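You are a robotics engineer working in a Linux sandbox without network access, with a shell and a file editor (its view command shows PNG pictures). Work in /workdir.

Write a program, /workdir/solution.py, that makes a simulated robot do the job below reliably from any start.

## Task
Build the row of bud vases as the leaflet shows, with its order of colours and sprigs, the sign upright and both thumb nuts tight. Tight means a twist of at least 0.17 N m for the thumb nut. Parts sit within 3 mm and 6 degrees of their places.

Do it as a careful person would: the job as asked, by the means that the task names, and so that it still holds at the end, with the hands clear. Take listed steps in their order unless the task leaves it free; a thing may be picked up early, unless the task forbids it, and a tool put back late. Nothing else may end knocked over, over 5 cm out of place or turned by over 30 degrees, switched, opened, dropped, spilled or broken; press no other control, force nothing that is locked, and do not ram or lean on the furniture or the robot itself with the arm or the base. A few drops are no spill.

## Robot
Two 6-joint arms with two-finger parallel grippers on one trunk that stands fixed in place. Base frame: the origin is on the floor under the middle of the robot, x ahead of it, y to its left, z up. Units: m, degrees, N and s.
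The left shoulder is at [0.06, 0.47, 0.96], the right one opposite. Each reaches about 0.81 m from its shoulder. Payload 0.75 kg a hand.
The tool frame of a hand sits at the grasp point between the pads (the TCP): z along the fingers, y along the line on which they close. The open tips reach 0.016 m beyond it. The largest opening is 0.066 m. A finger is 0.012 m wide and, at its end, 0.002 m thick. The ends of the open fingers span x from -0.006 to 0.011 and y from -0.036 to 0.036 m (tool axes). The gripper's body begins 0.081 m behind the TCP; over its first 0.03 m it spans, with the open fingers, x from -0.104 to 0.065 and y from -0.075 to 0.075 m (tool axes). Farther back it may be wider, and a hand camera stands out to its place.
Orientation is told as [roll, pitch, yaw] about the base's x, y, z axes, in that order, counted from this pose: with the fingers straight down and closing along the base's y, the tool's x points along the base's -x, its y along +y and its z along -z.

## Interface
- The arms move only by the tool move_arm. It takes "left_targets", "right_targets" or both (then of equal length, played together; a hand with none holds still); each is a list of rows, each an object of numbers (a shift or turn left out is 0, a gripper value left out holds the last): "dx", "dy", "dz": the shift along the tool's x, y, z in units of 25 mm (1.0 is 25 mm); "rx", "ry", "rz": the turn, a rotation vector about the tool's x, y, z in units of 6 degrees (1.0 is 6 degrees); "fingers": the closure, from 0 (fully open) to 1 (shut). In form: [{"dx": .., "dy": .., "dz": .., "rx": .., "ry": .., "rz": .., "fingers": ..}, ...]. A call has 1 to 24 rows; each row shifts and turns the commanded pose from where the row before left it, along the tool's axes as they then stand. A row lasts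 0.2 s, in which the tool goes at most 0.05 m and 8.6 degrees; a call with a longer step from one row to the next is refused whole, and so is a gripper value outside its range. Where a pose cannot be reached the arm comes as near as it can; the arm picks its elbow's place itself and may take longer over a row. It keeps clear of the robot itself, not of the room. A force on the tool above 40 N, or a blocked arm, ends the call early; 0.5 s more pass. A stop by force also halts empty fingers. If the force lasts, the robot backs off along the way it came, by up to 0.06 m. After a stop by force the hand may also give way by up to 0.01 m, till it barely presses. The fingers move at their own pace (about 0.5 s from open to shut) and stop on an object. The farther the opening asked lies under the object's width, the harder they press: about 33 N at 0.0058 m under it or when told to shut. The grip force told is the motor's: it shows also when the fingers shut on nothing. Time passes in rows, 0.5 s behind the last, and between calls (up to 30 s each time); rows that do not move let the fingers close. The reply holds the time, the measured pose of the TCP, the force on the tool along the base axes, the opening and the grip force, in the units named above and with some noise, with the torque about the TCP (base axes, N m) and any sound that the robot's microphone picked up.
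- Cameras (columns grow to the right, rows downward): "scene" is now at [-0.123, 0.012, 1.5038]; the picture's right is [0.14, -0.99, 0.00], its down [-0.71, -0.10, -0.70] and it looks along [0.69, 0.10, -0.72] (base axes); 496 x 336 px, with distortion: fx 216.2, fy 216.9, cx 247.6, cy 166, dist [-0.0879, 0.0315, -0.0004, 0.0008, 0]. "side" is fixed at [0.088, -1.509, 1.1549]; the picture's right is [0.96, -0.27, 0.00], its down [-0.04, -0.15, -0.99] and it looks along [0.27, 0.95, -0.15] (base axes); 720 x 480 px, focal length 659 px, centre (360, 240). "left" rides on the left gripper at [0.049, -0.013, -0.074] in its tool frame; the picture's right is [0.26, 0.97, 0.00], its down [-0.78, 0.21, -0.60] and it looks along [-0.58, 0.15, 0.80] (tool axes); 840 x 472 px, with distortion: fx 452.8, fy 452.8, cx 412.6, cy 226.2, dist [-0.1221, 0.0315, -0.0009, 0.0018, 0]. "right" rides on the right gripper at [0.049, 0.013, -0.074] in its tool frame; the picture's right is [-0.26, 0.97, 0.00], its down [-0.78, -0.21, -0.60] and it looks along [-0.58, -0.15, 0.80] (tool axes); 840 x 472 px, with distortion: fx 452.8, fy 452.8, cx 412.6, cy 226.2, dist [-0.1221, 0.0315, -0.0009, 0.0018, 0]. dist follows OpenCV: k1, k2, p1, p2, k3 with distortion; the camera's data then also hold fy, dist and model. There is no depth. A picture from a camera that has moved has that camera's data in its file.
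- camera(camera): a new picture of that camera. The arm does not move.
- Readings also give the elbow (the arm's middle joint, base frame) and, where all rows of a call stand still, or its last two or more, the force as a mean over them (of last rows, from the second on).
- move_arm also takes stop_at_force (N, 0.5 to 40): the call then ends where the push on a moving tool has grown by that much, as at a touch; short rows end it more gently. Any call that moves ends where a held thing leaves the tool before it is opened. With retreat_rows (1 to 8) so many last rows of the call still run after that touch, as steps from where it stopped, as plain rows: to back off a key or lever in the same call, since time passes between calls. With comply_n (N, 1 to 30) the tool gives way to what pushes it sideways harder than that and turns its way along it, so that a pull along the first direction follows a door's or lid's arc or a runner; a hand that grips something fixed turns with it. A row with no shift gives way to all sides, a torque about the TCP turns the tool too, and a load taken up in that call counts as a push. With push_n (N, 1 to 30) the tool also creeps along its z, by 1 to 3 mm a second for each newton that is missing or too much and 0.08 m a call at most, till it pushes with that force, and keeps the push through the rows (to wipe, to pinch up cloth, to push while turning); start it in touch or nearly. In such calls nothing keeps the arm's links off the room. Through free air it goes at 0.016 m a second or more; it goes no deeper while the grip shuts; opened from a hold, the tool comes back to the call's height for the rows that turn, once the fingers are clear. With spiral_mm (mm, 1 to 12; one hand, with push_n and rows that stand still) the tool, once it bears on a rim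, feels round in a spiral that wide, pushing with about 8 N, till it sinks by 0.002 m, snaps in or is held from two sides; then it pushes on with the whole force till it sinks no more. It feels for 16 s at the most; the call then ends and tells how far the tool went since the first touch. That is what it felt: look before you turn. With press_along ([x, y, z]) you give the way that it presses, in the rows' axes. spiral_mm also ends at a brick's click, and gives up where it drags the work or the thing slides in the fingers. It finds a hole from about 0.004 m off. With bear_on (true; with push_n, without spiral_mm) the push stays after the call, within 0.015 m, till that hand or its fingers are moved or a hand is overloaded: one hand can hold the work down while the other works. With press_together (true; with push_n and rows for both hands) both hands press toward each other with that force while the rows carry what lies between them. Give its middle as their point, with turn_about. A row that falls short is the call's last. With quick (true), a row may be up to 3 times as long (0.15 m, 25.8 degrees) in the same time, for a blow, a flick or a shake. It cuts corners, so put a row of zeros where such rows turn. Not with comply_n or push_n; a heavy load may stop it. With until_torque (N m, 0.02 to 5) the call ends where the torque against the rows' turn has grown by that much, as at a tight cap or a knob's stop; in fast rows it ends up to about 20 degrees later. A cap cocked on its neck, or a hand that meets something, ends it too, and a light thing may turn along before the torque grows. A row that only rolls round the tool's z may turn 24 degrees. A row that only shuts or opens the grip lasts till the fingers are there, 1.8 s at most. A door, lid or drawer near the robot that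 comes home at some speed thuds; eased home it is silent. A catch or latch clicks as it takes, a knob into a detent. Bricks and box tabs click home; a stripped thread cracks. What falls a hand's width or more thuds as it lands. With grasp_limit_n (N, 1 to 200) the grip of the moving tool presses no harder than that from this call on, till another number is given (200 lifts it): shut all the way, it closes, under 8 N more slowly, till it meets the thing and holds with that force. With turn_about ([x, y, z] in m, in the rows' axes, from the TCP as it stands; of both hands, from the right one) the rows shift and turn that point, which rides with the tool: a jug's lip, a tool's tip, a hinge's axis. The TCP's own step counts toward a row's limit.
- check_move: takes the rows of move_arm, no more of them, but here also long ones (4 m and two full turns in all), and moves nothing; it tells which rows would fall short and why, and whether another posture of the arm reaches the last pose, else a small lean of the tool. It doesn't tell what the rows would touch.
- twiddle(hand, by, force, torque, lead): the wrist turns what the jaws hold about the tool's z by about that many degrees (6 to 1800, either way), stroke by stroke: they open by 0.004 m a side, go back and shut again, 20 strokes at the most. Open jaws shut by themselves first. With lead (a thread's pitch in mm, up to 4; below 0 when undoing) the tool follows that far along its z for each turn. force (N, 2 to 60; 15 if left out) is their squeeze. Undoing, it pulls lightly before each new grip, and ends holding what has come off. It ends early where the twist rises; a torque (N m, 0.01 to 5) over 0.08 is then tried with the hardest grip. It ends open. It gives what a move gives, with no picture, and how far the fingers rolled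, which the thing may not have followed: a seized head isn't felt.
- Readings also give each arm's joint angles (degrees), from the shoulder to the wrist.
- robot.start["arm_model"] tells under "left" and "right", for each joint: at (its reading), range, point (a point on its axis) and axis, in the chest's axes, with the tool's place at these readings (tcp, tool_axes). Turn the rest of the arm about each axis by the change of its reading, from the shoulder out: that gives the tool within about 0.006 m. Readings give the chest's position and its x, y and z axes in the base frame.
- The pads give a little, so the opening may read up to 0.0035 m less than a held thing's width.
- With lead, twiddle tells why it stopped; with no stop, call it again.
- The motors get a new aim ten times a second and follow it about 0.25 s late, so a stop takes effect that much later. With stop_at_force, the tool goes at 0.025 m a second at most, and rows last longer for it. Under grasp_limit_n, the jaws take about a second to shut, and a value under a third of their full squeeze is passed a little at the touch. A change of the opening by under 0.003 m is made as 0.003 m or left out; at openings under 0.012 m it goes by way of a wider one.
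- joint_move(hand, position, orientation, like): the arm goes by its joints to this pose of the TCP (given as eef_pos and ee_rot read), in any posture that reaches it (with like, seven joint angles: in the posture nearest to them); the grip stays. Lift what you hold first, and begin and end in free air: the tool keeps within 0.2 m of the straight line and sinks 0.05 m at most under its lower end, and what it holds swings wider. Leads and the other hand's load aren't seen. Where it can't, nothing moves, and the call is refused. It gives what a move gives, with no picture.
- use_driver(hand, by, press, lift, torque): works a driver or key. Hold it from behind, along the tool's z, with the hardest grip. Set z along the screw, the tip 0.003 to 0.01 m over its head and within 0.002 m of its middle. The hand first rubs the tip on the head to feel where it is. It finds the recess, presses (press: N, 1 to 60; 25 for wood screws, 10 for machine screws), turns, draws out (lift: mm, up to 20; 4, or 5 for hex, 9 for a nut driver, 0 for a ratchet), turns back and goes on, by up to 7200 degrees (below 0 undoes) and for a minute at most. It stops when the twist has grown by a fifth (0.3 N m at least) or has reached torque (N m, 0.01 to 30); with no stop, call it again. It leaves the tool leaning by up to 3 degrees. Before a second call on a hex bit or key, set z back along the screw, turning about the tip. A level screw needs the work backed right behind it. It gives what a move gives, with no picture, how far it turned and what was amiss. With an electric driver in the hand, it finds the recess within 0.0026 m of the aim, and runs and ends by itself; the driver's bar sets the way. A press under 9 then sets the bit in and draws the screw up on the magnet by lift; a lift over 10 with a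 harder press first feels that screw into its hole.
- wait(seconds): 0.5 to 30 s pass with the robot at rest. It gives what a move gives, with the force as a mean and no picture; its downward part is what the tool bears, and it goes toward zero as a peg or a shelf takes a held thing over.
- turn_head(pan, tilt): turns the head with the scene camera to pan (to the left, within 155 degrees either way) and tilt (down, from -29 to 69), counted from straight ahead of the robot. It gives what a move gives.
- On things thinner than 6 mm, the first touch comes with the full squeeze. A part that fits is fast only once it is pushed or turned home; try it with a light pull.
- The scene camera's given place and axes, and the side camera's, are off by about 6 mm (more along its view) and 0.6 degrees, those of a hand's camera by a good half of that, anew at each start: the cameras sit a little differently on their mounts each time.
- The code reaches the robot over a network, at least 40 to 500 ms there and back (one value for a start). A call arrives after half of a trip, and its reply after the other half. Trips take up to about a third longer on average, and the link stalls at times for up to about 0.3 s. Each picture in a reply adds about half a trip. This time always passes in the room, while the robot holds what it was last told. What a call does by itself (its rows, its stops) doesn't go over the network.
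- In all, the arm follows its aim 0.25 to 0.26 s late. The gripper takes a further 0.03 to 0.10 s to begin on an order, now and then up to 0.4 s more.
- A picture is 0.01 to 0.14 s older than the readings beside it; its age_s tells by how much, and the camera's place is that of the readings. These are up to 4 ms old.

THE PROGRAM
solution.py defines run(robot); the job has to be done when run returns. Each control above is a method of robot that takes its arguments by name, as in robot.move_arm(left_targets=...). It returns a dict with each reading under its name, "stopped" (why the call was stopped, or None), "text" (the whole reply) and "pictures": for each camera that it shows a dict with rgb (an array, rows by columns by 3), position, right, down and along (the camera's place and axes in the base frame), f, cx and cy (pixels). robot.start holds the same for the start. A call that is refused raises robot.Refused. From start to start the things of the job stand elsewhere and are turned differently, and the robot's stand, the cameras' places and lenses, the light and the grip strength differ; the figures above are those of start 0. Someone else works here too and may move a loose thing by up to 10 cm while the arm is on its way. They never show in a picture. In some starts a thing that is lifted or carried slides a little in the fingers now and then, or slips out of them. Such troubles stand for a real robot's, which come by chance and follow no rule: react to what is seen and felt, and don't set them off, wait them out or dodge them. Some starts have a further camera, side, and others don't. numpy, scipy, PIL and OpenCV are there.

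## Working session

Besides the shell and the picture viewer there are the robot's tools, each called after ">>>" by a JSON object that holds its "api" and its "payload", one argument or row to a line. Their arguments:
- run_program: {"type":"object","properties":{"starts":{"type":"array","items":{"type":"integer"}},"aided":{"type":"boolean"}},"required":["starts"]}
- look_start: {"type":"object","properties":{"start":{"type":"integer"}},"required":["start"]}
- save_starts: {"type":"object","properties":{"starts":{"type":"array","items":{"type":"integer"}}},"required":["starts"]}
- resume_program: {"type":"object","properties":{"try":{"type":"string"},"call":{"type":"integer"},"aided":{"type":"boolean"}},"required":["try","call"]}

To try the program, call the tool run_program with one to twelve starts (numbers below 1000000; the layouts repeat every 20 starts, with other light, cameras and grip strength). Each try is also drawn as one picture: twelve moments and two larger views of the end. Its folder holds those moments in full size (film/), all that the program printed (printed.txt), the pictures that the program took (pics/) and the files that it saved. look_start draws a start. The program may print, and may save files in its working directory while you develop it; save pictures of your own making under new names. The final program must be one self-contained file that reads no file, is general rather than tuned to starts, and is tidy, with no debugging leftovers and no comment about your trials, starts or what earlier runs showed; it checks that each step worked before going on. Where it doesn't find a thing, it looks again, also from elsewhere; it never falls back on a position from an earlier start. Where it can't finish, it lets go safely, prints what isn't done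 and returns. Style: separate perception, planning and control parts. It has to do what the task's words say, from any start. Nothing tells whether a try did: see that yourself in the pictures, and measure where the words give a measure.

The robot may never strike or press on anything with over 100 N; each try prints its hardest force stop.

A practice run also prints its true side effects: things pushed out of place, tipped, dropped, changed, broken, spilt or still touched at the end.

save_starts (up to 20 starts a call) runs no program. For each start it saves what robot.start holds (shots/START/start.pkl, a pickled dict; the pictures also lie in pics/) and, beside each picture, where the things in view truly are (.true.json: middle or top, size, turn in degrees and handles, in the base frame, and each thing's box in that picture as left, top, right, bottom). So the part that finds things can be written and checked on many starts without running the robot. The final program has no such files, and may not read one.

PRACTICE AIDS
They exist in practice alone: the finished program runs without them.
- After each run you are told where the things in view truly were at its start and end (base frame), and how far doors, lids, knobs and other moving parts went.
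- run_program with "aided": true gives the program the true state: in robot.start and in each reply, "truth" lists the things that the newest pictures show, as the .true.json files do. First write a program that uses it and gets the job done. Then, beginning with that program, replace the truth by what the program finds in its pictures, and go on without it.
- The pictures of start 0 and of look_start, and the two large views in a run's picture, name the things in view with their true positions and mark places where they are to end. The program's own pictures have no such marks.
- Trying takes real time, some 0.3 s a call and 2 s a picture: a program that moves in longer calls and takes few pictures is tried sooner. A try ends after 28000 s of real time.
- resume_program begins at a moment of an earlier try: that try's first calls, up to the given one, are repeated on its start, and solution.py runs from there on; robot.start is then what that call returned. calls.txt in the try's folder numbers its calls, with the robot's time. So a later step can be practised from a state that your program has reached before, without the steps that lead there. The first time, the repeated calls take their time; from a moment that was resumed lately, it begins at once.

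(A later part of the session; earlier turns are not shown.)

```bash
cd /workdir; ls; ls src dev; wc -l src/*
```

```text
dev
pics
runs
shots
solution.py
src
start0
dev:
C.pkl
DD.pkl
G.json
H.py
R.py
S.py
__pycache__
a1.py
a10.py
a11.py
a12.py
a13.py
a14.py
a15.py
a16.py
a2.py
a3.py
a4.py
a5.py
a6.py
a7.py
a8.py
a9.py
ba.py
br.sh
build.py
col1.pkl
col5.pkl
col8.pkl
e1.py
full.py
g1.py
g2.py
g3.py
geo.py
lg.sh
lib0.py
lib1.py
m.png
m1.py
m2.png
m2.py
m3.py
m4.py
m5.py
m6.py
m7.py
m8.py
mont.py
mv.sh
off.py
old_k_job.py
plot.py
snap
sub.py
summ.py
t1.py
t10.py
t11.py
t12.py
t2.py
t3.py
t4.py
t5.py
t6.py
t7.py
t8.py
t9.py
tx.py
z.py

src:
a_math.py
b_shape.py
c_kinematics.py
d_kit.py
e_world.py
f_picture.py
g_view.py
h_eyes.py
i_plan.py
j_control.py
k_scout.py
l_handler.py
m_nuts.py
n_job.py
  107 src/a_math.py
  151 src/b_shape.py
   90 src/c_kinematics.py
  115 src/d_kit.py
  203 src/e_world.py
  106 src/f_picture.py
  288 src/g_view.py
   56 src/h_eyes.py
  235 src/i_plan.py
  192 src/j_control.py
  113 src/k_scout.py
  174 src/l_handler.py
  105 src/m_nuts.py
   67 src/n_job.py
 2002 total
```

```bash
cd /workdir; cat src/a_math.py src/b_shape.py src/c_kinematics.py src/d_kit.py
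```

```text
import itertools
from dataclasses import dataclass
from functools import partial

import cv2
import numpy as np
from scipy.spatial import ConvexHull
from scipy.spatial.transform import Rotation

# =====================================================================================
# Rigid-body helpers
# =====================================================================================

MM = 0.001
DEG = np.pi / 180
X, Y, Z = np.eye(3)
FINGERS_DOWN = np.diag([-1.0, 1.0, -1.0])


def unit(v):
    v = np.asarray(v, float)
    return v / np.maximum(np.linalg.norm(v, axis=-1, keepdims=True), 1e-12)


def length(v):
    return float(np.linalg.norm(v))


def rotation(vector):
    return cv2.Rodrigues(np.asarray(vector, float))[0]


def rotation_vector(matrix):
    return Rotation.from_matrix(matrix[:3, :3]).as_rotvec()


def wrap(angle, period=2 * np.pi):
    return (angle + period / 2) % period - period / 2


def pose(position=(0, 0, 0), axes=None):
    result = np.eye(4)
    result[:3, 3] = position
    if axes is not None:
        result[:3, :3] = axes
    return result


def level_pose(x, y, z, yaw=0.0):
    return pose((x, y, z), rotation(Z * yaw))


def inverse(frame):
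    return pose(-frame[:3, :3].T @ frame[:3, 3], frame[:3, :3].T)


def carry(frame, points):
    return np.asarray(points, float) @ frame[:3, :3].T + frame[:3, 3]


def shifted(frame, offset):
    return pose(frame[:3, 3] + offset, frame[:3, :3])


def yaw_of(frame):
    return float(np.arctan2(frame[1, 0], frame[0, 0]))


def tilt_of(frame):
    return float(np.arccos(np.clip(frame[2, 2], -1, 1)))


def difference(goal, frame):
    """Shift and turn, in the outer axes, that take frame to goal."""
    return np.r_[goal[:3, 3] - frame[:3, 3], rotation_vector(goal[:3, :3] @ frame[:3, :3].T)]


def displaced(frame, step):
    return pose(frame[:3, 3] + step[:3], rotation(step[3:]) @ frame[:3, :3])


def blend(start, goal, share):
    return displaced(start, difference(goal, start) * share)


def twist_map(frame):
    """Takes a small shift and turn in the frame's axes to one about the outer origin."""
    result = np.zeros((6, 6))
    result[:3, :3] = result[3:, 3:] = frame[:3, :3]
    result[:3, 3:] = np.cross(frame[:3, 3], frame[:3, :3].T).T
    return result


def spread(shift_mm, turn_deg):
    """Six standard deviations; either half is one number or one for each axis."""
    return np.r_[np.ones(3) * shift_mm * MM, np.ones(3) * turn_deg * DEG]


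def lattice(*axes):
    return np.stack(np.meshgrid(*axes, indexing="ij"), -1).reshape(-1, len(axes))


def around(reach, step):
    count = int(reach / step + 1e-6)
    return np.arange(-count, count + 1) * step


# =====================================================================================
# Shapes: the edges that a thing shows, and the solids with which it hides other things
# =====================================================================================

class Shape:
    """Built from boxes, flat loops and turned profiles; all sizes are given in millimetres."""

    def __init__(self, spacing=1.5):
        self.spacing = spacing
        self.edge_count = 0
        self.creases = np.zeros((0, 14))  # point, tangent, two face normals, edge number, step
        self.turned = np.zeros((0, 6))    # radius, height, their slopes, edge number, step
        self.hulls = []                   # outward planes of each convex solid
        self.drums = []                   # radius, bottom, top
        self.corners = np.zeros((0, 3))
        self.patches = []                 # colour, points that show it

    @property
    def middle(self):
        return (self.corners.min(0) + self.corners.max(0)) / 2

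    @property
    def size(self):
        """The radius of a ball about the middle that holds all of it."""
        return length(np.ptp(self.corners, axis=0)) / 2

    def _add(self, points, tangents, face_a, face_b, step):
        columns = [points * MM, tangents, face_a, face_b, [self.edge_count, step * MM]]
        rows = np.hstack([np.broadcast_to(c, (len(points), np.shape(c)[-1])) for c in columns])
        self.creases = np.vstack([self.creases, rows])
        self.edge_count += 1

    def line(self, start, end, face_a=Z, face_b=Z):
        start, end = np.array(start, float), np.array(end, float)
        count = int(length(end - start) / self.spacing + 1.37)
        shares = (np.arange(count)[:, None] + 0.5) / count
        self._add(start + shares * (end - start), unit(end - start), face_a, face_b,
                  length(end - start) / count)
        return self

    def rectangle(self, x, y, z, size_x, size_y):
        corners = [(x + a * size_x / 2, y + b * size_y / 2, z)
                   for a, b in ((-1, -1), (1, -1), (1, 1), (-1, 1))]
        for start, end in zip(corners, corners[1:] + corners[:1]):
            self.line(start, end)
        return self

    def circle(self, x, y, z, radius, face=Z, wall=False):
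        count = max(12, int(2 * np.pi * radius / self.spacing))
        angles = np.arange(count) * 2 * np.pi / count
        outward = np.c_[np.cos(angles), np.sin(angles), np.zeros(count)]
        self._add(outward * radius + (x, y, z), np.cross(Z, outward), face,
                  outward if wall else face, 2 * np.pi * radius / count)
        return self

    def box(self, x, y, size_x, size_y, bottom, top, edges=("top", "sides", "bottom")):
        middle = np.array([x, y, (bottom + top) / 2])
        half = np.array([size_x, size_y, top - bottom]) / 2
        self.hull(middle + lattice((-1, 1), (-1, 1), (-1, 1)) * half)
        walls = [X, Y, -X, -Y]
        pairs = {"top": [(wall, Z) for wall in walls], "bottom": [(wall, -Z) for wall in walls],
                 "sides": list(zip(walls, walls[1:] + walls[:1]))}
        for face_a, face_b in (pair for name in edges for pair in pairs[name]):
            centre = middle + (face_a + face_b) * half
            along = np.cross(face_a, face_b) * half
            self.line(centre - along, centre + along, face_a, face_b)
        return self

    def profile(self, points):
        """A surface turned about z through (radius, height) points, from the bottom up."""
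        points = np.array(points, float)
        for start, end in zip(points, points[1:]):
            count = int(length(end - start) / self.spacing + 1.37)
            shares = (np.arange(count)[:, None] + 0.5) / count
            rest = [*unit(end - start), self.edge_count, length(end - start) / count * MM]
            rows = np.c_[(start + shares * (end - start)) * MM, np.tile(rest, (count, 1))]
            self.turned = np.vstack([self.turned, rows])
            self.drum(min(start[0], end[0]), start[1], end[1])
        self.edge_count += 2
        return self

    def drum(self, radius, bottom, top):
        self.drums.append((radius * MM, bottom * MM, top * MM))
        angles, heights = lattice(np.arange(8) * np.pi / 4, (bottom, top)).T
        rims = np.c_[radius * np.cos(angles), radius * np.sin(angles), heights]
        self.corners = np.vstack([self.corners, rims * MM])
        return self

    def hull(self, corners):
        corners = np.array(corners) * MM
        self.hulls.append(np.unique(ConvexHull(corners).equations.round(6), axis=0))
        self.corners = np.vstack([self.corners, corners])
        return self

    def patch(self, colour, xs, ys, zs):
        self.patches.append((colour, lattice(xs, ys, zs) * MM))
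        return self

    def surface(self):
        """Points spread over the outside."""
        sides = [self.outline(eye)[0][::6] for eye in (X + Z / 9, Y - Z / 9, -X - Y)]
        return np.vstack([self.corners, *sides])

    def outline(self, eye):
        """Points, tangents, edge numbers and spacings of the edges that face the eye."""
        sight = unit(eye - self.creases[:, :3])
        facing = np.maximum((sight * self.creases[:, 6:9]).sum(1),
                            (sight * self.creases[:, 9:12]).sum(1))
        parts = [self.creases[facing > 0.08][:, [0, 1, 2, 3, 4, 5, 12, 13]]]
        radius, height, out, up, number, step = self.turned.T
        cosine = (radius + (eye[2] - height) * out / up) / max(length(eye[:2]), 1e-6)
        for side in (0, 1):
            angle = np.arctan2(eye[1], eye[0]) + (2 * side - 1) * np.arccos(np.clip(cosine, -1, 1))
            cos, sin = np.cos(angle), np.sin(angle)
            points = np.c_[radius * cos, radius * sin, height]
            tangents = unit(np.cross(np.c_[up * cos, up * sin, -out], eye - points))
            parts.append(np.c_[points, tangents, number + side, step][np.abs(cosine) < 0.97])
        rows = np.vstack(parts)
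        return rows[:, :3], rows[:, 3:6], rows[:, 6].astype(int), rows[:, 7]

    def hides(self, eye, points, margin):
        """Which points lie behind the solids, grown by margin, as seen from the eye."""
        rays = points - eye
        rays[np.abs(rays) < 1e-9] = 1e-9
        hidden = np.zeros(len(points), bool)
        for planes in self.hulls:
            rate = rays @ planes[:, :3].T + 1e-12
            crossing = (margin - planes[:, :3] @ eye - planes[:, 3]) / rate
            enter = np.where(rate < 0, crossing, -np.inf).max(1)
            leave = np.where(rate > 0, crossing, np.inf).min(1)
            hidden |= (enter < np.minimum(leave, 1)) & (leave > 0)
        square = (rays[:, :2] ** 2).sum(1)
        nearest = -(rays[:, :2] @ eye[:2]) / square
        miss = eye[:2] @ eye[:2] - nearest ** 2 * square
        for radius, bottom, top in self.drums:
            half = np.sqrt(np.maximum((radius + margin) ** 2 - miss, 0) / square)
            a, b = (bottom - margin - eye[2]) / rays[:, 2], (top + margin - eye[2]) / rays[:, 2]
            enter = np.maximum(nearest - half, np.minimum(a, b))
            leave = np.minimum(nearest + half, np.maximum(a, b))
            hidden |= (enter < np.minimum(leave, 1)) & (leave > 0)
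        return hidden

    def gaps(self, points):
        """About how far each point lies outside the solids; below zero inside."""
        gaps = [(points @ planes[:, :3].T + planes[:, 3]).max(1) for planes in self.hulls]
        radial, height = np.hypot(points[:, 0], points[:, 1]), points[:, 2]
        gaps += [np.maximum(radial - radius, np.maximum(bottom - height, height - top))
                 for radius, bottom, top in self.drums]
        return np.min(gaps, axis=0)


# =====================================================================================
# The robot's build
# =====================================================================================

SIDES = {"left": 1, "right": -1}
SHOULDER = np.array([0.06, 0.47, 0.96])
FULL_OPENING = 0.066
HAND_CAMERA_PLACE = np.array([0.049, -0.013, -0.074])
HAND_CAMERA_DOWN = np.array([-0.7757, 0.2054, -0.5968])
HAND_CAMERA_ALONG = np.array([-0.5770, 0.1528, 0.8023])
# Least and greatest corners, in mm along the tool's axes: slide, camera, bracket and wrist.
GRIPPER_BLOCKS = (((-28, -75, -100), (20, 75, -73)), ((20, -24, -92), (63, 24, -70)),
                  ((-104, -25, -135), (-35, 25, -85)), ((-35, -30, -230), (28, 30, -100)))


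def hand_camera_mount(side):
    mirror = (1, SIDES[side], 1)
    along = unit(HAND_CAMERA_ALONG * mirror)
    right = unit(np.cross(HAND_CAMERA_DOWN * mirror, along))
    return pose(HAND_CAMERA_PLACE * mirror, np.c_[right, np.cross(along, right), along])


def finger_sections(sign):
    """Corners of a finger's tip, root, knuckle and heel in mm, y counted from its pad."""
    sections = [[(-1.1, 0, 16), (9, 0, 16), (9, 1.6, 16), (-1.1, 1.6, 16)],
                [(-19.2, 4.9, -36), (18.8, 5.6, -36), (18.8, 26, -36), (-19.2, 23, -36)],
                [(-27, 6, -46), (27, 6, -46), (27, 27.5, -46), (-27, 27.5, -46)],
                [(-25, 7, -70), (25, 7, -70), (25, 27.5, -70), (-25, 27.5, -70)]]
    return np.array(sections) * (1, sign, 1)


def finger_shape(sign):
    tip, root, knuckle, heel = finger_sections(sign)
    faces = unit(np.cross(root - tip, np.roll(root, -1, axis=0) - tip)) * sign
    shape = Shape(0.7).hull([*tip, *root]).hull([*root, *knuckle, *heel])
    for k in range(4):
        shape.line(tip[k], tip[k] + 0.85 * (root[k] - tip[k]), faces[k], faces[k - 1])
    return shape.line(tip[0], tip[1], faces[0], Z)


def gripper_shape():
    shape = Shape()
    for low, high in GRIPPER_BLOCKS:
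        shape.hull(lattice(*zip(low, high)))
    return shape


class Chain:
    """An arm from its shoulder: waist, shoulder, elbow, forearm roll, wrist pitch, wrist roll."""

    AXES = (Z, Y, Y, Z, Y, Z)
    LINKS = np.array([(0, 0, 0), (0.05955, 0, 0.3), (0, 0, 0.2), (0, 0, 0.1),
                      (0, 0, 0.1048), (0, 0, 0.095)])
    WEIGHTS = ((1, 0.5, 9.8), (2, 1.0, 7.8), (5, 0.0, 8.8))  # link, share of its length, newtons

    def __init__(self, angles):
        self.angles = np.array(angles, float)
        turn, self.axes, self.joints = np.eye(3), np.zeros((6, 3)), np.zeros((7, 3))
        for k, (axis, link) in enumerate(zip(self.AXES, self.LINKS)):
            self.axes[k] = turn @ axis
            turn = turn @ rotation(axis * angles[k])
            self.joints[k + 1] = self.joints[k] + turn @ link
        self.tool = pose(self.joints[6], turn)

    def jacobian(self, point):
        return np.c_[np.cross(self.axes, point - self.joints[:6]), self.axes].T

    def loads(self):
        """The torque of the arm's own weight on each joint."""
        torques = np.zeros(6)
        for link, share, weight in self.WEIGHTS:
            place = self.joints[link] * (1 - share) + self.joints[link + 1] * share
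            torques[:link + 1] -= weight * self.jacobian(place)[2, :link + 1]
        return torques

    @classmethod
    def solve(cls, tool):
        """Joint angles for a tool pose; out of reach, those of the stretched arm."""
        upper, fore, hand = (length(cls.LINKS[part].sum(0)) for part in np.s_[:2, 2:4, 4:])
        crook = np.arctan2(cls.LINKS[1, 0], cls.LINKS[1, 2])
        wrist = tool[:3, 3] - hand * tool[:3, 2]
        waist = np.arctan2(wrist[1], wrist[0])
        bend = np.arccos(np.clip((wrist @ wrist - upper ** 2 - fore ** 2) / (2 * upper * fore), -1, 1))
        lean = (np.arctan2(length(wrist[:2]), wrist[2])
                - np.arctan2(fore * np.sin(bend), upper + fore * np.cos(bend)))
        rest = (rotation(Z * waist) @ rotation(Y * (lean + bend))).T @ tool[:3, :3]
        return np.array([waist, lean - crook, bend + crook, np.arctan2(rest[1, 2], rest[0, 2]),
                         np.arccos(np.clip(rest[2, 2], -1, 1)), np.arctan2(rest[2, 1], -rest[2, 0])])


# =====================================================================================
# The kit: sizes of its parts and of the tray it comes on, and the leaflet's order
# =====================================================================================

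VASE_COLOURS = ("red", "orange", "white", "green", "blue", "purple")  # from the left
SPRIG_SEATS = {"money plant": (0, 2, 4), "flower": (1, 3, 5)}

# In millimetres. The base's x points away from its sign slot, its y to the left.
TRAY_HEIGHT, REST_HEIGHT = 6, 14
BASE_HEIGHT, ROW_X, SLOT_X = 24, 12, -31
SEAT_YS = (135, 81, 27, -27, -81, -135)
SOCKET_YS = (177, -177)
SEAT_DEPTH, SOCKET_DEPTH, SLOT_DEPTH = 9, 18, 9
POST_SHOULDER, POST_HEIGHT, VASE_HEIGHT, RAIL_HEIGHT, SIGN_HEIGHT = 82.5, 100, 94, 10, 30
VASE_FLOOR, NUT_TRAVEL = 6, 6

# How each kind of part can rest on a level top: its pitch in degrees, the height of its middle
# in millimetres, and the turns about the vertical that look different.
RESTS = {
    "base": ((0, 12, range(-45, 46, 3)),),
    "rail": ((0, 5, range(-90, 90, 3)), (0, 5 + REST_HEIGHT, range(-30, 31, 3))),
    "post": ((0, 50, range(-45, 45, 15)), (90, 8.8, range(0, 360, 8))),
    "vase": ((0, 47, (0,)), (90, 19.9, range(0, 360, 10))),
    "sign": ((0, 15, range(-90, 90, 10)), (90, 2.5, range(-90, 90, 10))),
    "nut": ((0, 8, (0,)), (180, 8, (0,)), (90, 12, range(0, 360, 20))),
    "sprig": ((84, 11, range(0, 360, 4)),),
}

# Log ratios red/green and blue/green, and log brightness against the tray's wood.
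COLOURS = {
    "pine": (0.14, -0.26, 0.0), "walnut": (0.24, -0.22, -0.62), "brass": (0.24, -0.9, -0.45),
    "red": (1.1, 0.12, -0.8), "orange": (0.69, -0.75, -0.62), "white": (0.04, -0.05, 0.0),
    "green": (-0.52, -0.74, -0.7), "blue": (-0.68, 0.62, -0.62), "purple": (0.46, 0.72, -0.66),
    "yellow": (0.12, -1.45, -0.33), "leaf": (-0.26, -0.72, -0.87), "cream": (0.09, -0.17, -0.15),
}


def tray_shape():
    shape = Shape(3).box(0, 0, 339, 859, -TRAY_HEIGHT, 0, ("top",))
    return shape.patch("pine", (-150, 145), np.linspace(-400, 400, 9), (0,))


def rack_shapes():
    """The racks on the tray, each with its place in the tray's axes."""
    rests = Shape()
    for y in (-108, 108):
        rests.box(0, y, 70, 11.8, 0, REST_HEIGHT, ("top",))
    return {"post rack": (Shape().box(0, 0, 44, 130, 0, 16, ("top", "bottom")), (-45, -305)),
            "sprig rack": (Shape().box(0, 0, 110, 170, 0, 40), (80, -315)),
            "sign rack": (Shape().box(0, 0, 30, 98.5, 0, 8, ("top", "bottom")), (-125, 320)),
            "rail rack": (rests, (50, 0))}


def surroundings_shape():
    """Room to stay out of: the table, the leaflet leaning behind the tray, and what lies beside."""
    shape = Shape().box(0, 0, 900, 1600, -100, -TRAY_HEIGHT, ())
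    for y in (-630, 630):
        shape.box(0, y, 500, 380, -100, 60, ())
    return shape.hull([(x, y, z) for x, z in ((170, 0), (400, 0), (400, 300), (250, 300))
                       for y in (-450, 450)])


def base_shape():
    shape = Shape().box(0, 0, 90, 400, 0, BASE_HEIGHT).rectangle(SLOT_X, 0, BASE_HEIGHT, 6.8, 71.6)
    for y in SEAT_YS:
        shape.circle(ROW_X, y, BASE_HEIGHT, 20.75)
    for y in SOCKET_YS:
        shape.rectangle(ROW_X, y, BASE_HEIGHT, 18.7, 18.7)
    return shape.patch("walnut", (-36, 36), np.linspace(-190, 190, 9), (BASE_HEIGHT - 2,))


def rail_shape():
    shape = Shape().box(0, 0, 38, 390, 0, RAIL_HEIGHT)
    for radius, ys in ((11, SEAT_YS), (3.9, SOCKET_YS)):
        for y in ys:
            shape.circle(0, y, RAIL_HEIGHT, radius)
    return shape.patch("walnut", (-12, 12), (-188, -108, -54, 0, 54, 108, 188), (RAIL_HEIGHT - 2,))


def post_shape():
    shape = Shape(1).box(0, 0, 17.6, 17.6, 0, POST_SHOULDER)
    shape.profile([(2.9, POST_SHOULDER), (2.9, POST_HEIGHT - 2)])
    shape.drum(2, POST_SHOULDER, POST_HEIGHT)
    return shape.patch("walnut", (-3, 3), (-3, 3), (35, 50, 65, 77))


def vase_shape(colour):
    shape = Shape(1)
    shape.profile([(19.85, 4), (19.85, 54), (19.2, 57), (18.2, 60), (15.5, 63), (8.8, 68.5)])
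    shape.profile([(8.8, 68.5), (8.65, 87)]).profile([(9.1, 89), (9.1, 92.5)])
    shape.drum(8.3, 60, VASE_HEIGHT).drum(19, 0, 4)
    shape.circle(0, 0, VASE_HEIGHT, 6.4).circle(0, 0, 1, 19.55, -Z, wall=True)
    return shape.patch(colour, (-9, 9), (-9, 9), (14, 32, 50)).patch(colour, (0,), (0,), (66, 76, 86))


def sign_shape():
    shape = Shape(1).box(0, 0, 4.9, 69.6, 0, SIGN_HEIGHT)
    return shape.patch("cream", (0,), (-31, -15, 0, 15, 31), (SIGN_HEIGHT - 2,))


def nut_shape():
    shape = Shape(0.8).profile([(12.05, 0), (12.05, 11.5), (10.4, 16)])
    shape.circle(0, 0, 0, 11.9, -Z, wall=True).circle(0, 0, 16, 10.4)
    return shape.patch("brass", (-4, 4), (-4, 4), (6, 10))


def sprig_shape(kind):
    shape = Shape(1).patch("leaf", (0,), (0,), np.linspace(45, 120, 8))
    if kind == "flower":
        shape.profile([(2, 1), (2, 140)]).drum(19, 141, 148)
        return shape.patch("yellow", (-8, 8), (-8, 8), (145,))
    shape.profile([(2, 1), (2, 124)]).drum(8, 124, 140).drum(13, 140, 155).drum(19, 155, 172)
    return shape.patch("leaf", (-5, 5), (-5, 5), (148,))
```

```bash
cd /workdir; cat src/e_world.py src/f_picture.py
```

```text
# =====================================================================================
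# World model: the poses of the robot's and the kit's parts, with one joint covariance
# =====================================================================================

class Body:
    """A rigid thing with an uncertain pose, given in the axes of the body that carries it."""

    def __init__(self, world, name, shape=None, parent=None, local=None, doubt=np.zeros(6)):
        self.world, self.name, self.shape, self.parent = world, name, shape, parent
        self.located = local is not None
        self.local = np.eye(4) if local is None else local
        self.slots = world.allocate(doubt)
        world.bodies.append(self)

    @property
    def pose(self):
        return self.local if self.parent is None else self.parent.pose @ self.local

    @property
    def kind(self):
        return self.name.split()[-1]

    @property
    def position(self):
        return self.pose[:3, 3]

    @property
    def known(self):
        return self.located and (self.parent is None or self.parent.known)

    def at(self, x, y, z):
        """The pose of a point given in millimetres in this body's axes."""
        return self.pose @ pose(np.array([x, y, z]) * MM)

    def rides_on(self, other):
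        return self is other or (self.parent is not None and self.parent.rides_on(other))

    def twists(self):
        """How this body moves with each number of the world's state."""
        result = np.zeros((6, len(self.world.covariance)))
        result[:, self.slots] = twist_map(self.pose)
        return result if self.parent is None else result + self.parent.twists()

    def state(self):
        return self.parent, self.local, self.located

    def restore(self, state):
        self.parent, self.local, self.located = state

    def correct(self, change):
        step = change[self.slots]
        self.local = self.local @ pose(step[:3], rotation(step[3:]))


class Hand(Body):
    """The true tool frame: the joint readings, corrected for zero offsets and flex under load."""

    OFFSET_DOUBT = np.array([1.5, 0.8, 0.8, 3.0, 3.0, 3.0]) * DEG
    FLEX_DOUBT = np.array([0, 0.1, 0.1, 0.2, 0.2, 0]) * DEG
    SLOP = spread(0.25, 0.06)

    def __init__(self, world, side):
        self.side = side
        self.shoulder = SHOULDER * (1, SIDES[side], 1)
        stand = Body(world, f"{side} stand", local=pose(self.shoulder), doubt=spread(6, (0.5, 0.5, 0)))
        super().__init__(world, f"{side} hand", gripper_shape(), stand, np.eye(4), self.SLOP)
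        self.error_slots = world.allocate(np.r_[self.OFFSET_DOUBT, self.FLEX_DOUBT])
        self.errors = np.zeros(12)
        self.readings, self.loads, self.opening = np.zeros(6), np.zeros(6), FULL_OPENING
        self.chain = Chain(self.readings)
        self.camera = Body(world, side, None, self, hand_camera_mount(side), spread(3, 0.3))
        self.fingers = {sign: Body(world, f"{side} finger", finger_shape(sign), self, np.eye(4))
                        for sign in (1, -1)}

    @property
    def pose(self):
        return self.parent.pose @ self.chain.tool @ self.local

    @property
    def solids(self):
        return [self, *self.fingers.values()]

    def read(self, told_pose, opening):
        self.readings = Chain.solve(shifted(told_pose, -self.shoulder))
        self.loads, self.opening = Chain(self.readings).loads(), opening
        self._bend()
        self.world.put(self, self.parent, np.eye(4), self.SLOP)
        for sign, finger in self.fingers.items():
            self.world.put(finger, self, pose(Y * sign * opening / 2), spread((0.1, 0.25, 0.1), 0.1))

    def angles_for(self, tool):
        """The true joint angles that put the tool at a pose."""
        return Chain.solve(inverse(self.parent.pose) @ tool)

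    def tool_at(self, angles):
        return self.parent.pose @ Chain(angles).tool

    def misreading(self, loads):
        return self.errors[:6] + self.errors[6:] * loads

    def twists(self):
        result = super().twists()
        joints = twist_map(self.parent.pose) @ self.chain.jacobian(np.zeros(3))
        result[:, self.error_slots] = np.c_[joints, joints * self.loads]
        return result

    def state(self):
        return super().state(), self.errors

    def restore(self, state):
        super().restore(state[0])
        self.errors = state[1]
        self._bend()

    def correct(self, change):
        super().correct(change)
        self.errors = self.errors + change[self.error_slots]
        self._bend()

    def _bend(self):
        self.chain = Chain(self.readings + self.misreading(self.loads))


class World:
    def __init__(self):
        self.bodies, self.covariance = [], np.zeros((0, 0))
        self.hands = {side: Hand(self, side) for side in SIDES}
        self.head = Body(self, "head", local=np.eye(4))
        self.scene_camera = Body(self, "scene", None, self.head, np.eye(4), spread((7, 7, 18), 0.5))
        self.tray = Body(self, "tray", tray_shape())
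        self.racks = {name: Body(self, name, shape, self.tray, level_pose(x * MM, y * MM, 0),
                                 spread((0.7, 0.7, 0.2), (0, 0, 0.2)))
                      for name, (shape, (x, y)) in rack_shapes().items()}
        self.surroundings = Body(self, "surroundings", surroundings_shape(), self.tray, np.eye(4))
        self.base = Body(self, "base", base_shape())
        self.rail = Body(self, "rail", rail_shape())
        self.sign = Body(self, "sign", sign_shape())
        self.posts = [Body(self, "post", post_shape()) for _ in SOCKET_YS]
        self.nuts = [Body(self, "nut", nut_shape()) for _ in SOCKET_YS]
        self.vases = [Body(self, f"{colour} vase", vase_shape(colour)) for colour in VASE_COLOURS]
        self.sprigs = [Body(self, f"{kind} sprig", sprig_shape(kind))
                       for kind, seats in SPRIG_SEATS.items() for _ in seats]
        self.parts = [self.base, self.rail, self.sign, *self.posts, *self.nuts, *self.vases,
                      *self.sprigs]

    def things(self):
        """All located bodies other than the robot's."""
        return [body for body in (self.tray, *self.racks.values(), *self.parts) if body.known]

    def other(self, hand):
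        return next(other for other in self.hands.values() if other is not hand)

    def held_by(self, hand):
        return next((part for part in self.parts if part.located and part.parent is hand), None)

    def top_under(self, places, part):
        """The height at which a part would rest at each place, all in the tray's axes."""
        heights = np.full(len(places), -TRAY_HEIGHT * MM)
        for body in (self.tray, self.base, self.racks["post rack"], self.racks["sprig rack"]):
            if body.known and body.shape.size > 1.1 * part.shape.size:
                local = carry(inverse(body.pose) @ self.tray.pose, places)
                corner = body.shape.corners.max(0)
                heights[(np.abs(local[:, :2]) < corner[:2]).all(1)] = corner[2]
        return heights

    def allocate(self, doubt):
        first = len(self.covariance)
        self.covariance = np.pad(self.covariance, (0, len(doubt)))
        self.covariance[first:, first:] = np.diag(doubt ** 2)
        return slice(first, first + len(doubt))

    def put(self, body, parent, local, doubt, about=None):
        """Gives a body a new carrier and pose, and forgets what was known of the old one."""
        body.parent, body.local, body.located = parent, local, True
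        self.covariance[body.slots] = self.covariance[:, body.slots] = 0
        self.unsettle(body, doubt, about)

    def unsettle(self, body, doubt, about=None):
        """Adds doubt to a body's pose, given in its own axes or in those of the frame about."""
        spans = twist_map(np.eye(4) if about is None else inverse(body.pose) @ about) * doubt
        self.covariance[body.slots, body.slots] += spans @ spans.T

    def doubt(self, body, reference, point):
        """Standard deviations of a point of a body, and of its turn, against a reference body."""
        twists = twist_map(pose(-point)) @ (body.twists() - reference.twists())
        return np.sqrt(np.maximum(np.diag(twists @ self.covariance @ twists.T), 0))

    def own_doubt(self, body):
        """How far a body's points may lie from where its carrier is thought to have them."""
        variances = np.diag(self.covariance)[body.slots]
        return float(np.sqrt(variances[:3].max() + variances[3:].max() * body.shape.size ** 2))

    def state(self):
        return [body.state() for body in self.bodies], self.covariance.copy()

    def restore(self, state, change=None):
        self.covariance = state[1].copy()
        for body, saved in zip(self.bodies, state[0]):
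            body.restore(saved)
            if change is not None:
                body.correct(change)


# =====================================================================================
# Perception: pictures
# =====================================================================================

class Picture:
    """One camera picture with its lens and its colour gradients."""

    DIRECTIONS = 8
    USUAL_PINE_TONE = np.array([5.13, 4.99, 4.73])

    def __init__(self, data):
        self.rgb = np.ascontiguousarray(data["rgb"])
        self.height, self.width = self.rgb.shape[:2]
        self.focal = np.array([data["f"], data.get("fy", data["f"])], float)
        self.centre = np.array([data["cx"], data["cy"]], float)
        self.distortion = np.array(data.get("dist", np.zeros(5)), float)
        axes = np.array([data["right"], data["down"], data["along"]], float).T
        self.told_pose = pose(data["position"], Rotation.from_matrix(axes).as_matrix())
        self.smooth = cv2.GaussianBlur(self.rgb.astype(np.float32), (0, 0), 0.8)
        self.slope_x = cv2.Sobel(self.smooth, cv2.CV_32F, 1, 0, scale=1 / 8)
        self.slope_y = cv2.Sobel(self.smooth, cv2.CV_32F, 0, 1, scale=1 / 8)
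        grain = np.median(np.linalg.norm(self.slope_x[::3, ::3], axis=2))
        self.faintest = max(1.0, 2.2 * float(grain))
        self.free = np.zeros((self.height, self.width), np.uint8)
        self.free[3:-3, 3:-3] = 1
        self.tones = np.log(self.smooth + 12)
        self.pine_tone = self.USUAL_PINE_TONE
        self._nearness = {}

    def project(self, points):
        """Pixels of points in the camera's axes; what is out of sight lands far outside."""
        depth = np.maximum(points[..., 2], 1e-4)
        x, y = np.clip(points[..., 0] / depth, -3, 3), np.clip(points[..., 1] / depth, -3, 3)
        k1, k2, p1, p2, k3 = self.distortion
        r2 = np.minimum(x * x + y * y, 2.6)
        gain = 1 + r2 * (k1 + r2 * (k2 + r2 * k3))
        bent = np.stack([x * gain + 2 * p1 * x * y + p2 * (r2 + 2 * x * x),
                         y * gain + 2 * p2 * x * y + p1 * (r2 + 2 * y * y)], -1)
        return bent * self.focal + self.centre

    def rays(self, pixels):
        flat = (np.asarray(pixels, float).reshape(-1, 1, 2) - self.centre) / self.focal
        straight = cv2.undistortPoints(flat, np.eye(3), self.distortion).reshape(-1, 2)
        return unit(np.c_[straight, np.ones(len(straight))])

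    def cells(self, pixels):
        """Row and column indices of pixels, held within the picture's rim."""
        return (np.clip(np.rint(pixels[..., 1]), 0, self.height - 1).astype(int),
                np.clip(np.rint(pixels[..., 0]), 0, self.width - 1).astype(int))

    def shows(self, pixels):
        return self.free[self.cells(pixels)] > 0

    def likeness(self, pixels, colour):
        """From 0 to 1: how well the pixels show a colour, with the tray's wood as the standard."""
        tones = self.tones[self.cells(pixels)] - self.pine_tone
        tint, brightness = np.array(COLOURS[colour][:2]), COLOURS[colour][2]
        miss = tones[..., ::2] - tones[..., 1:2] + COLOURS["pine"][:2] - tint
        paler = miss @ unit(tint) / (0.06 + 0.35 * length(tint))
        other_hue = miss @ (unit(tint)[::-1] * (1, -1)) / (0.06 + 0.12 * length(tint))
        lighter = (tones.mean(-1) - brightness) / 0.35
        return np.exp(-0.25 * (paler ** 2 + other_hue ** 2 + lighter ** 2))

    def edges_across(self, pixels, normals, reach, keep=4):
        """Offsets along the normals, and clearness from 0 to 1, of the edges near the pixels."""
        steps = np.arange(-reach - 1, reach + 2)
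        grid = (pixels[:, None] + steps[None, :, None] * normals[:, None]).astype(np.float32)
        sideways = (1.5 * normals[:, None, ::-1] * (1, -1)).astype(np.float32)
        slope_x, slope_y = (sum(cv2.remap(slope, grid + k * sideways, None, cv2.INTER_LINEAR)
                                for k in (-1, 0, 1)) / 3 for slope in (self.slope_x, self.slope_y))
        nx, ny = normals[:, 0, None, None], normals[:, 1, None, None]
        across = np.linalg.norm(slope_x * nx + slope_y * ny, axis=2)
        along = np.linalg.norm(slope_y * nx - slope_x * ny, axis=2)[:, 1:-1]
        before, here, after = across[:, :-2], across[:, 1:-1], across[:, 2:]
        peak = (here > before) & (here >= after) & self.shows(grid[:, 1:-1])
        peak &= (here > self.faintest) & (along < 0.4 * here + 0.3 * self.faintest)
        clearness = np.where(peak, here / (here + 4 * self.faintest), 0)
        offsets = steps[1:-1] + 0.5 * (before - after) / np.minimum(before - 2 * here + after, -1e-6)
        best = np.argsort(-clearness, axis=1)[:, :keep]
        return (np.take_along_axis(np.where(peak, offsets, 0), best, 1),
                np.take_along_axis(clearness, best, 1))

    def nearness(self, pixels, normals, slack):
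        """From 0 to 1: how near each pixel lies to an edge that runs the right way."""
        if slack not in self._nearness:
            self._nearness[slack] = np.exp(-0.5 * (self._edge_distances() / slack) ** 2)
        return self._nearness[slack][(self._direction(normals[..., 0], normals[..., 1]),
                                      *self.cells(pixels))]

    def _direction(self, x, y):
        return np.rint(np.arctan2(y, x) * self.DIRECTIONS / np.pi).astype(int) % self.DIRECTIONS

    def _edge_distances(self):
        channel = (self.slope_x ** 2 + self.slope_y ** 2).argmax(2)[..., None]
        x, y = (np.take_along_axis(s, channel, 2)[..., 0] for s in (self.slope_x, self.slope_y))
        edges = cv2.Canny((x * 16).astype(np.int16), (y * 16).astype(np.int16),
                          14 * self.faintest, 28 * self.faintest, L2gradient=True)
        edges = (edges > 0) & (self.free > 0)
        angle = np.arctan2(y, x)
        layers = []
        for k in range(self.DIRECTIONS):
            alike = np.abs(wrap(angle - k * np.pi / self.DIRECTIONS, np.pi)) < 20 * DEG
            layers.append(cv2.distanceTransform((~(edges & alike)).astype(np.uint8), cv2.DIST_L2, 3))
        return np.minimum(layers, 100)
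```

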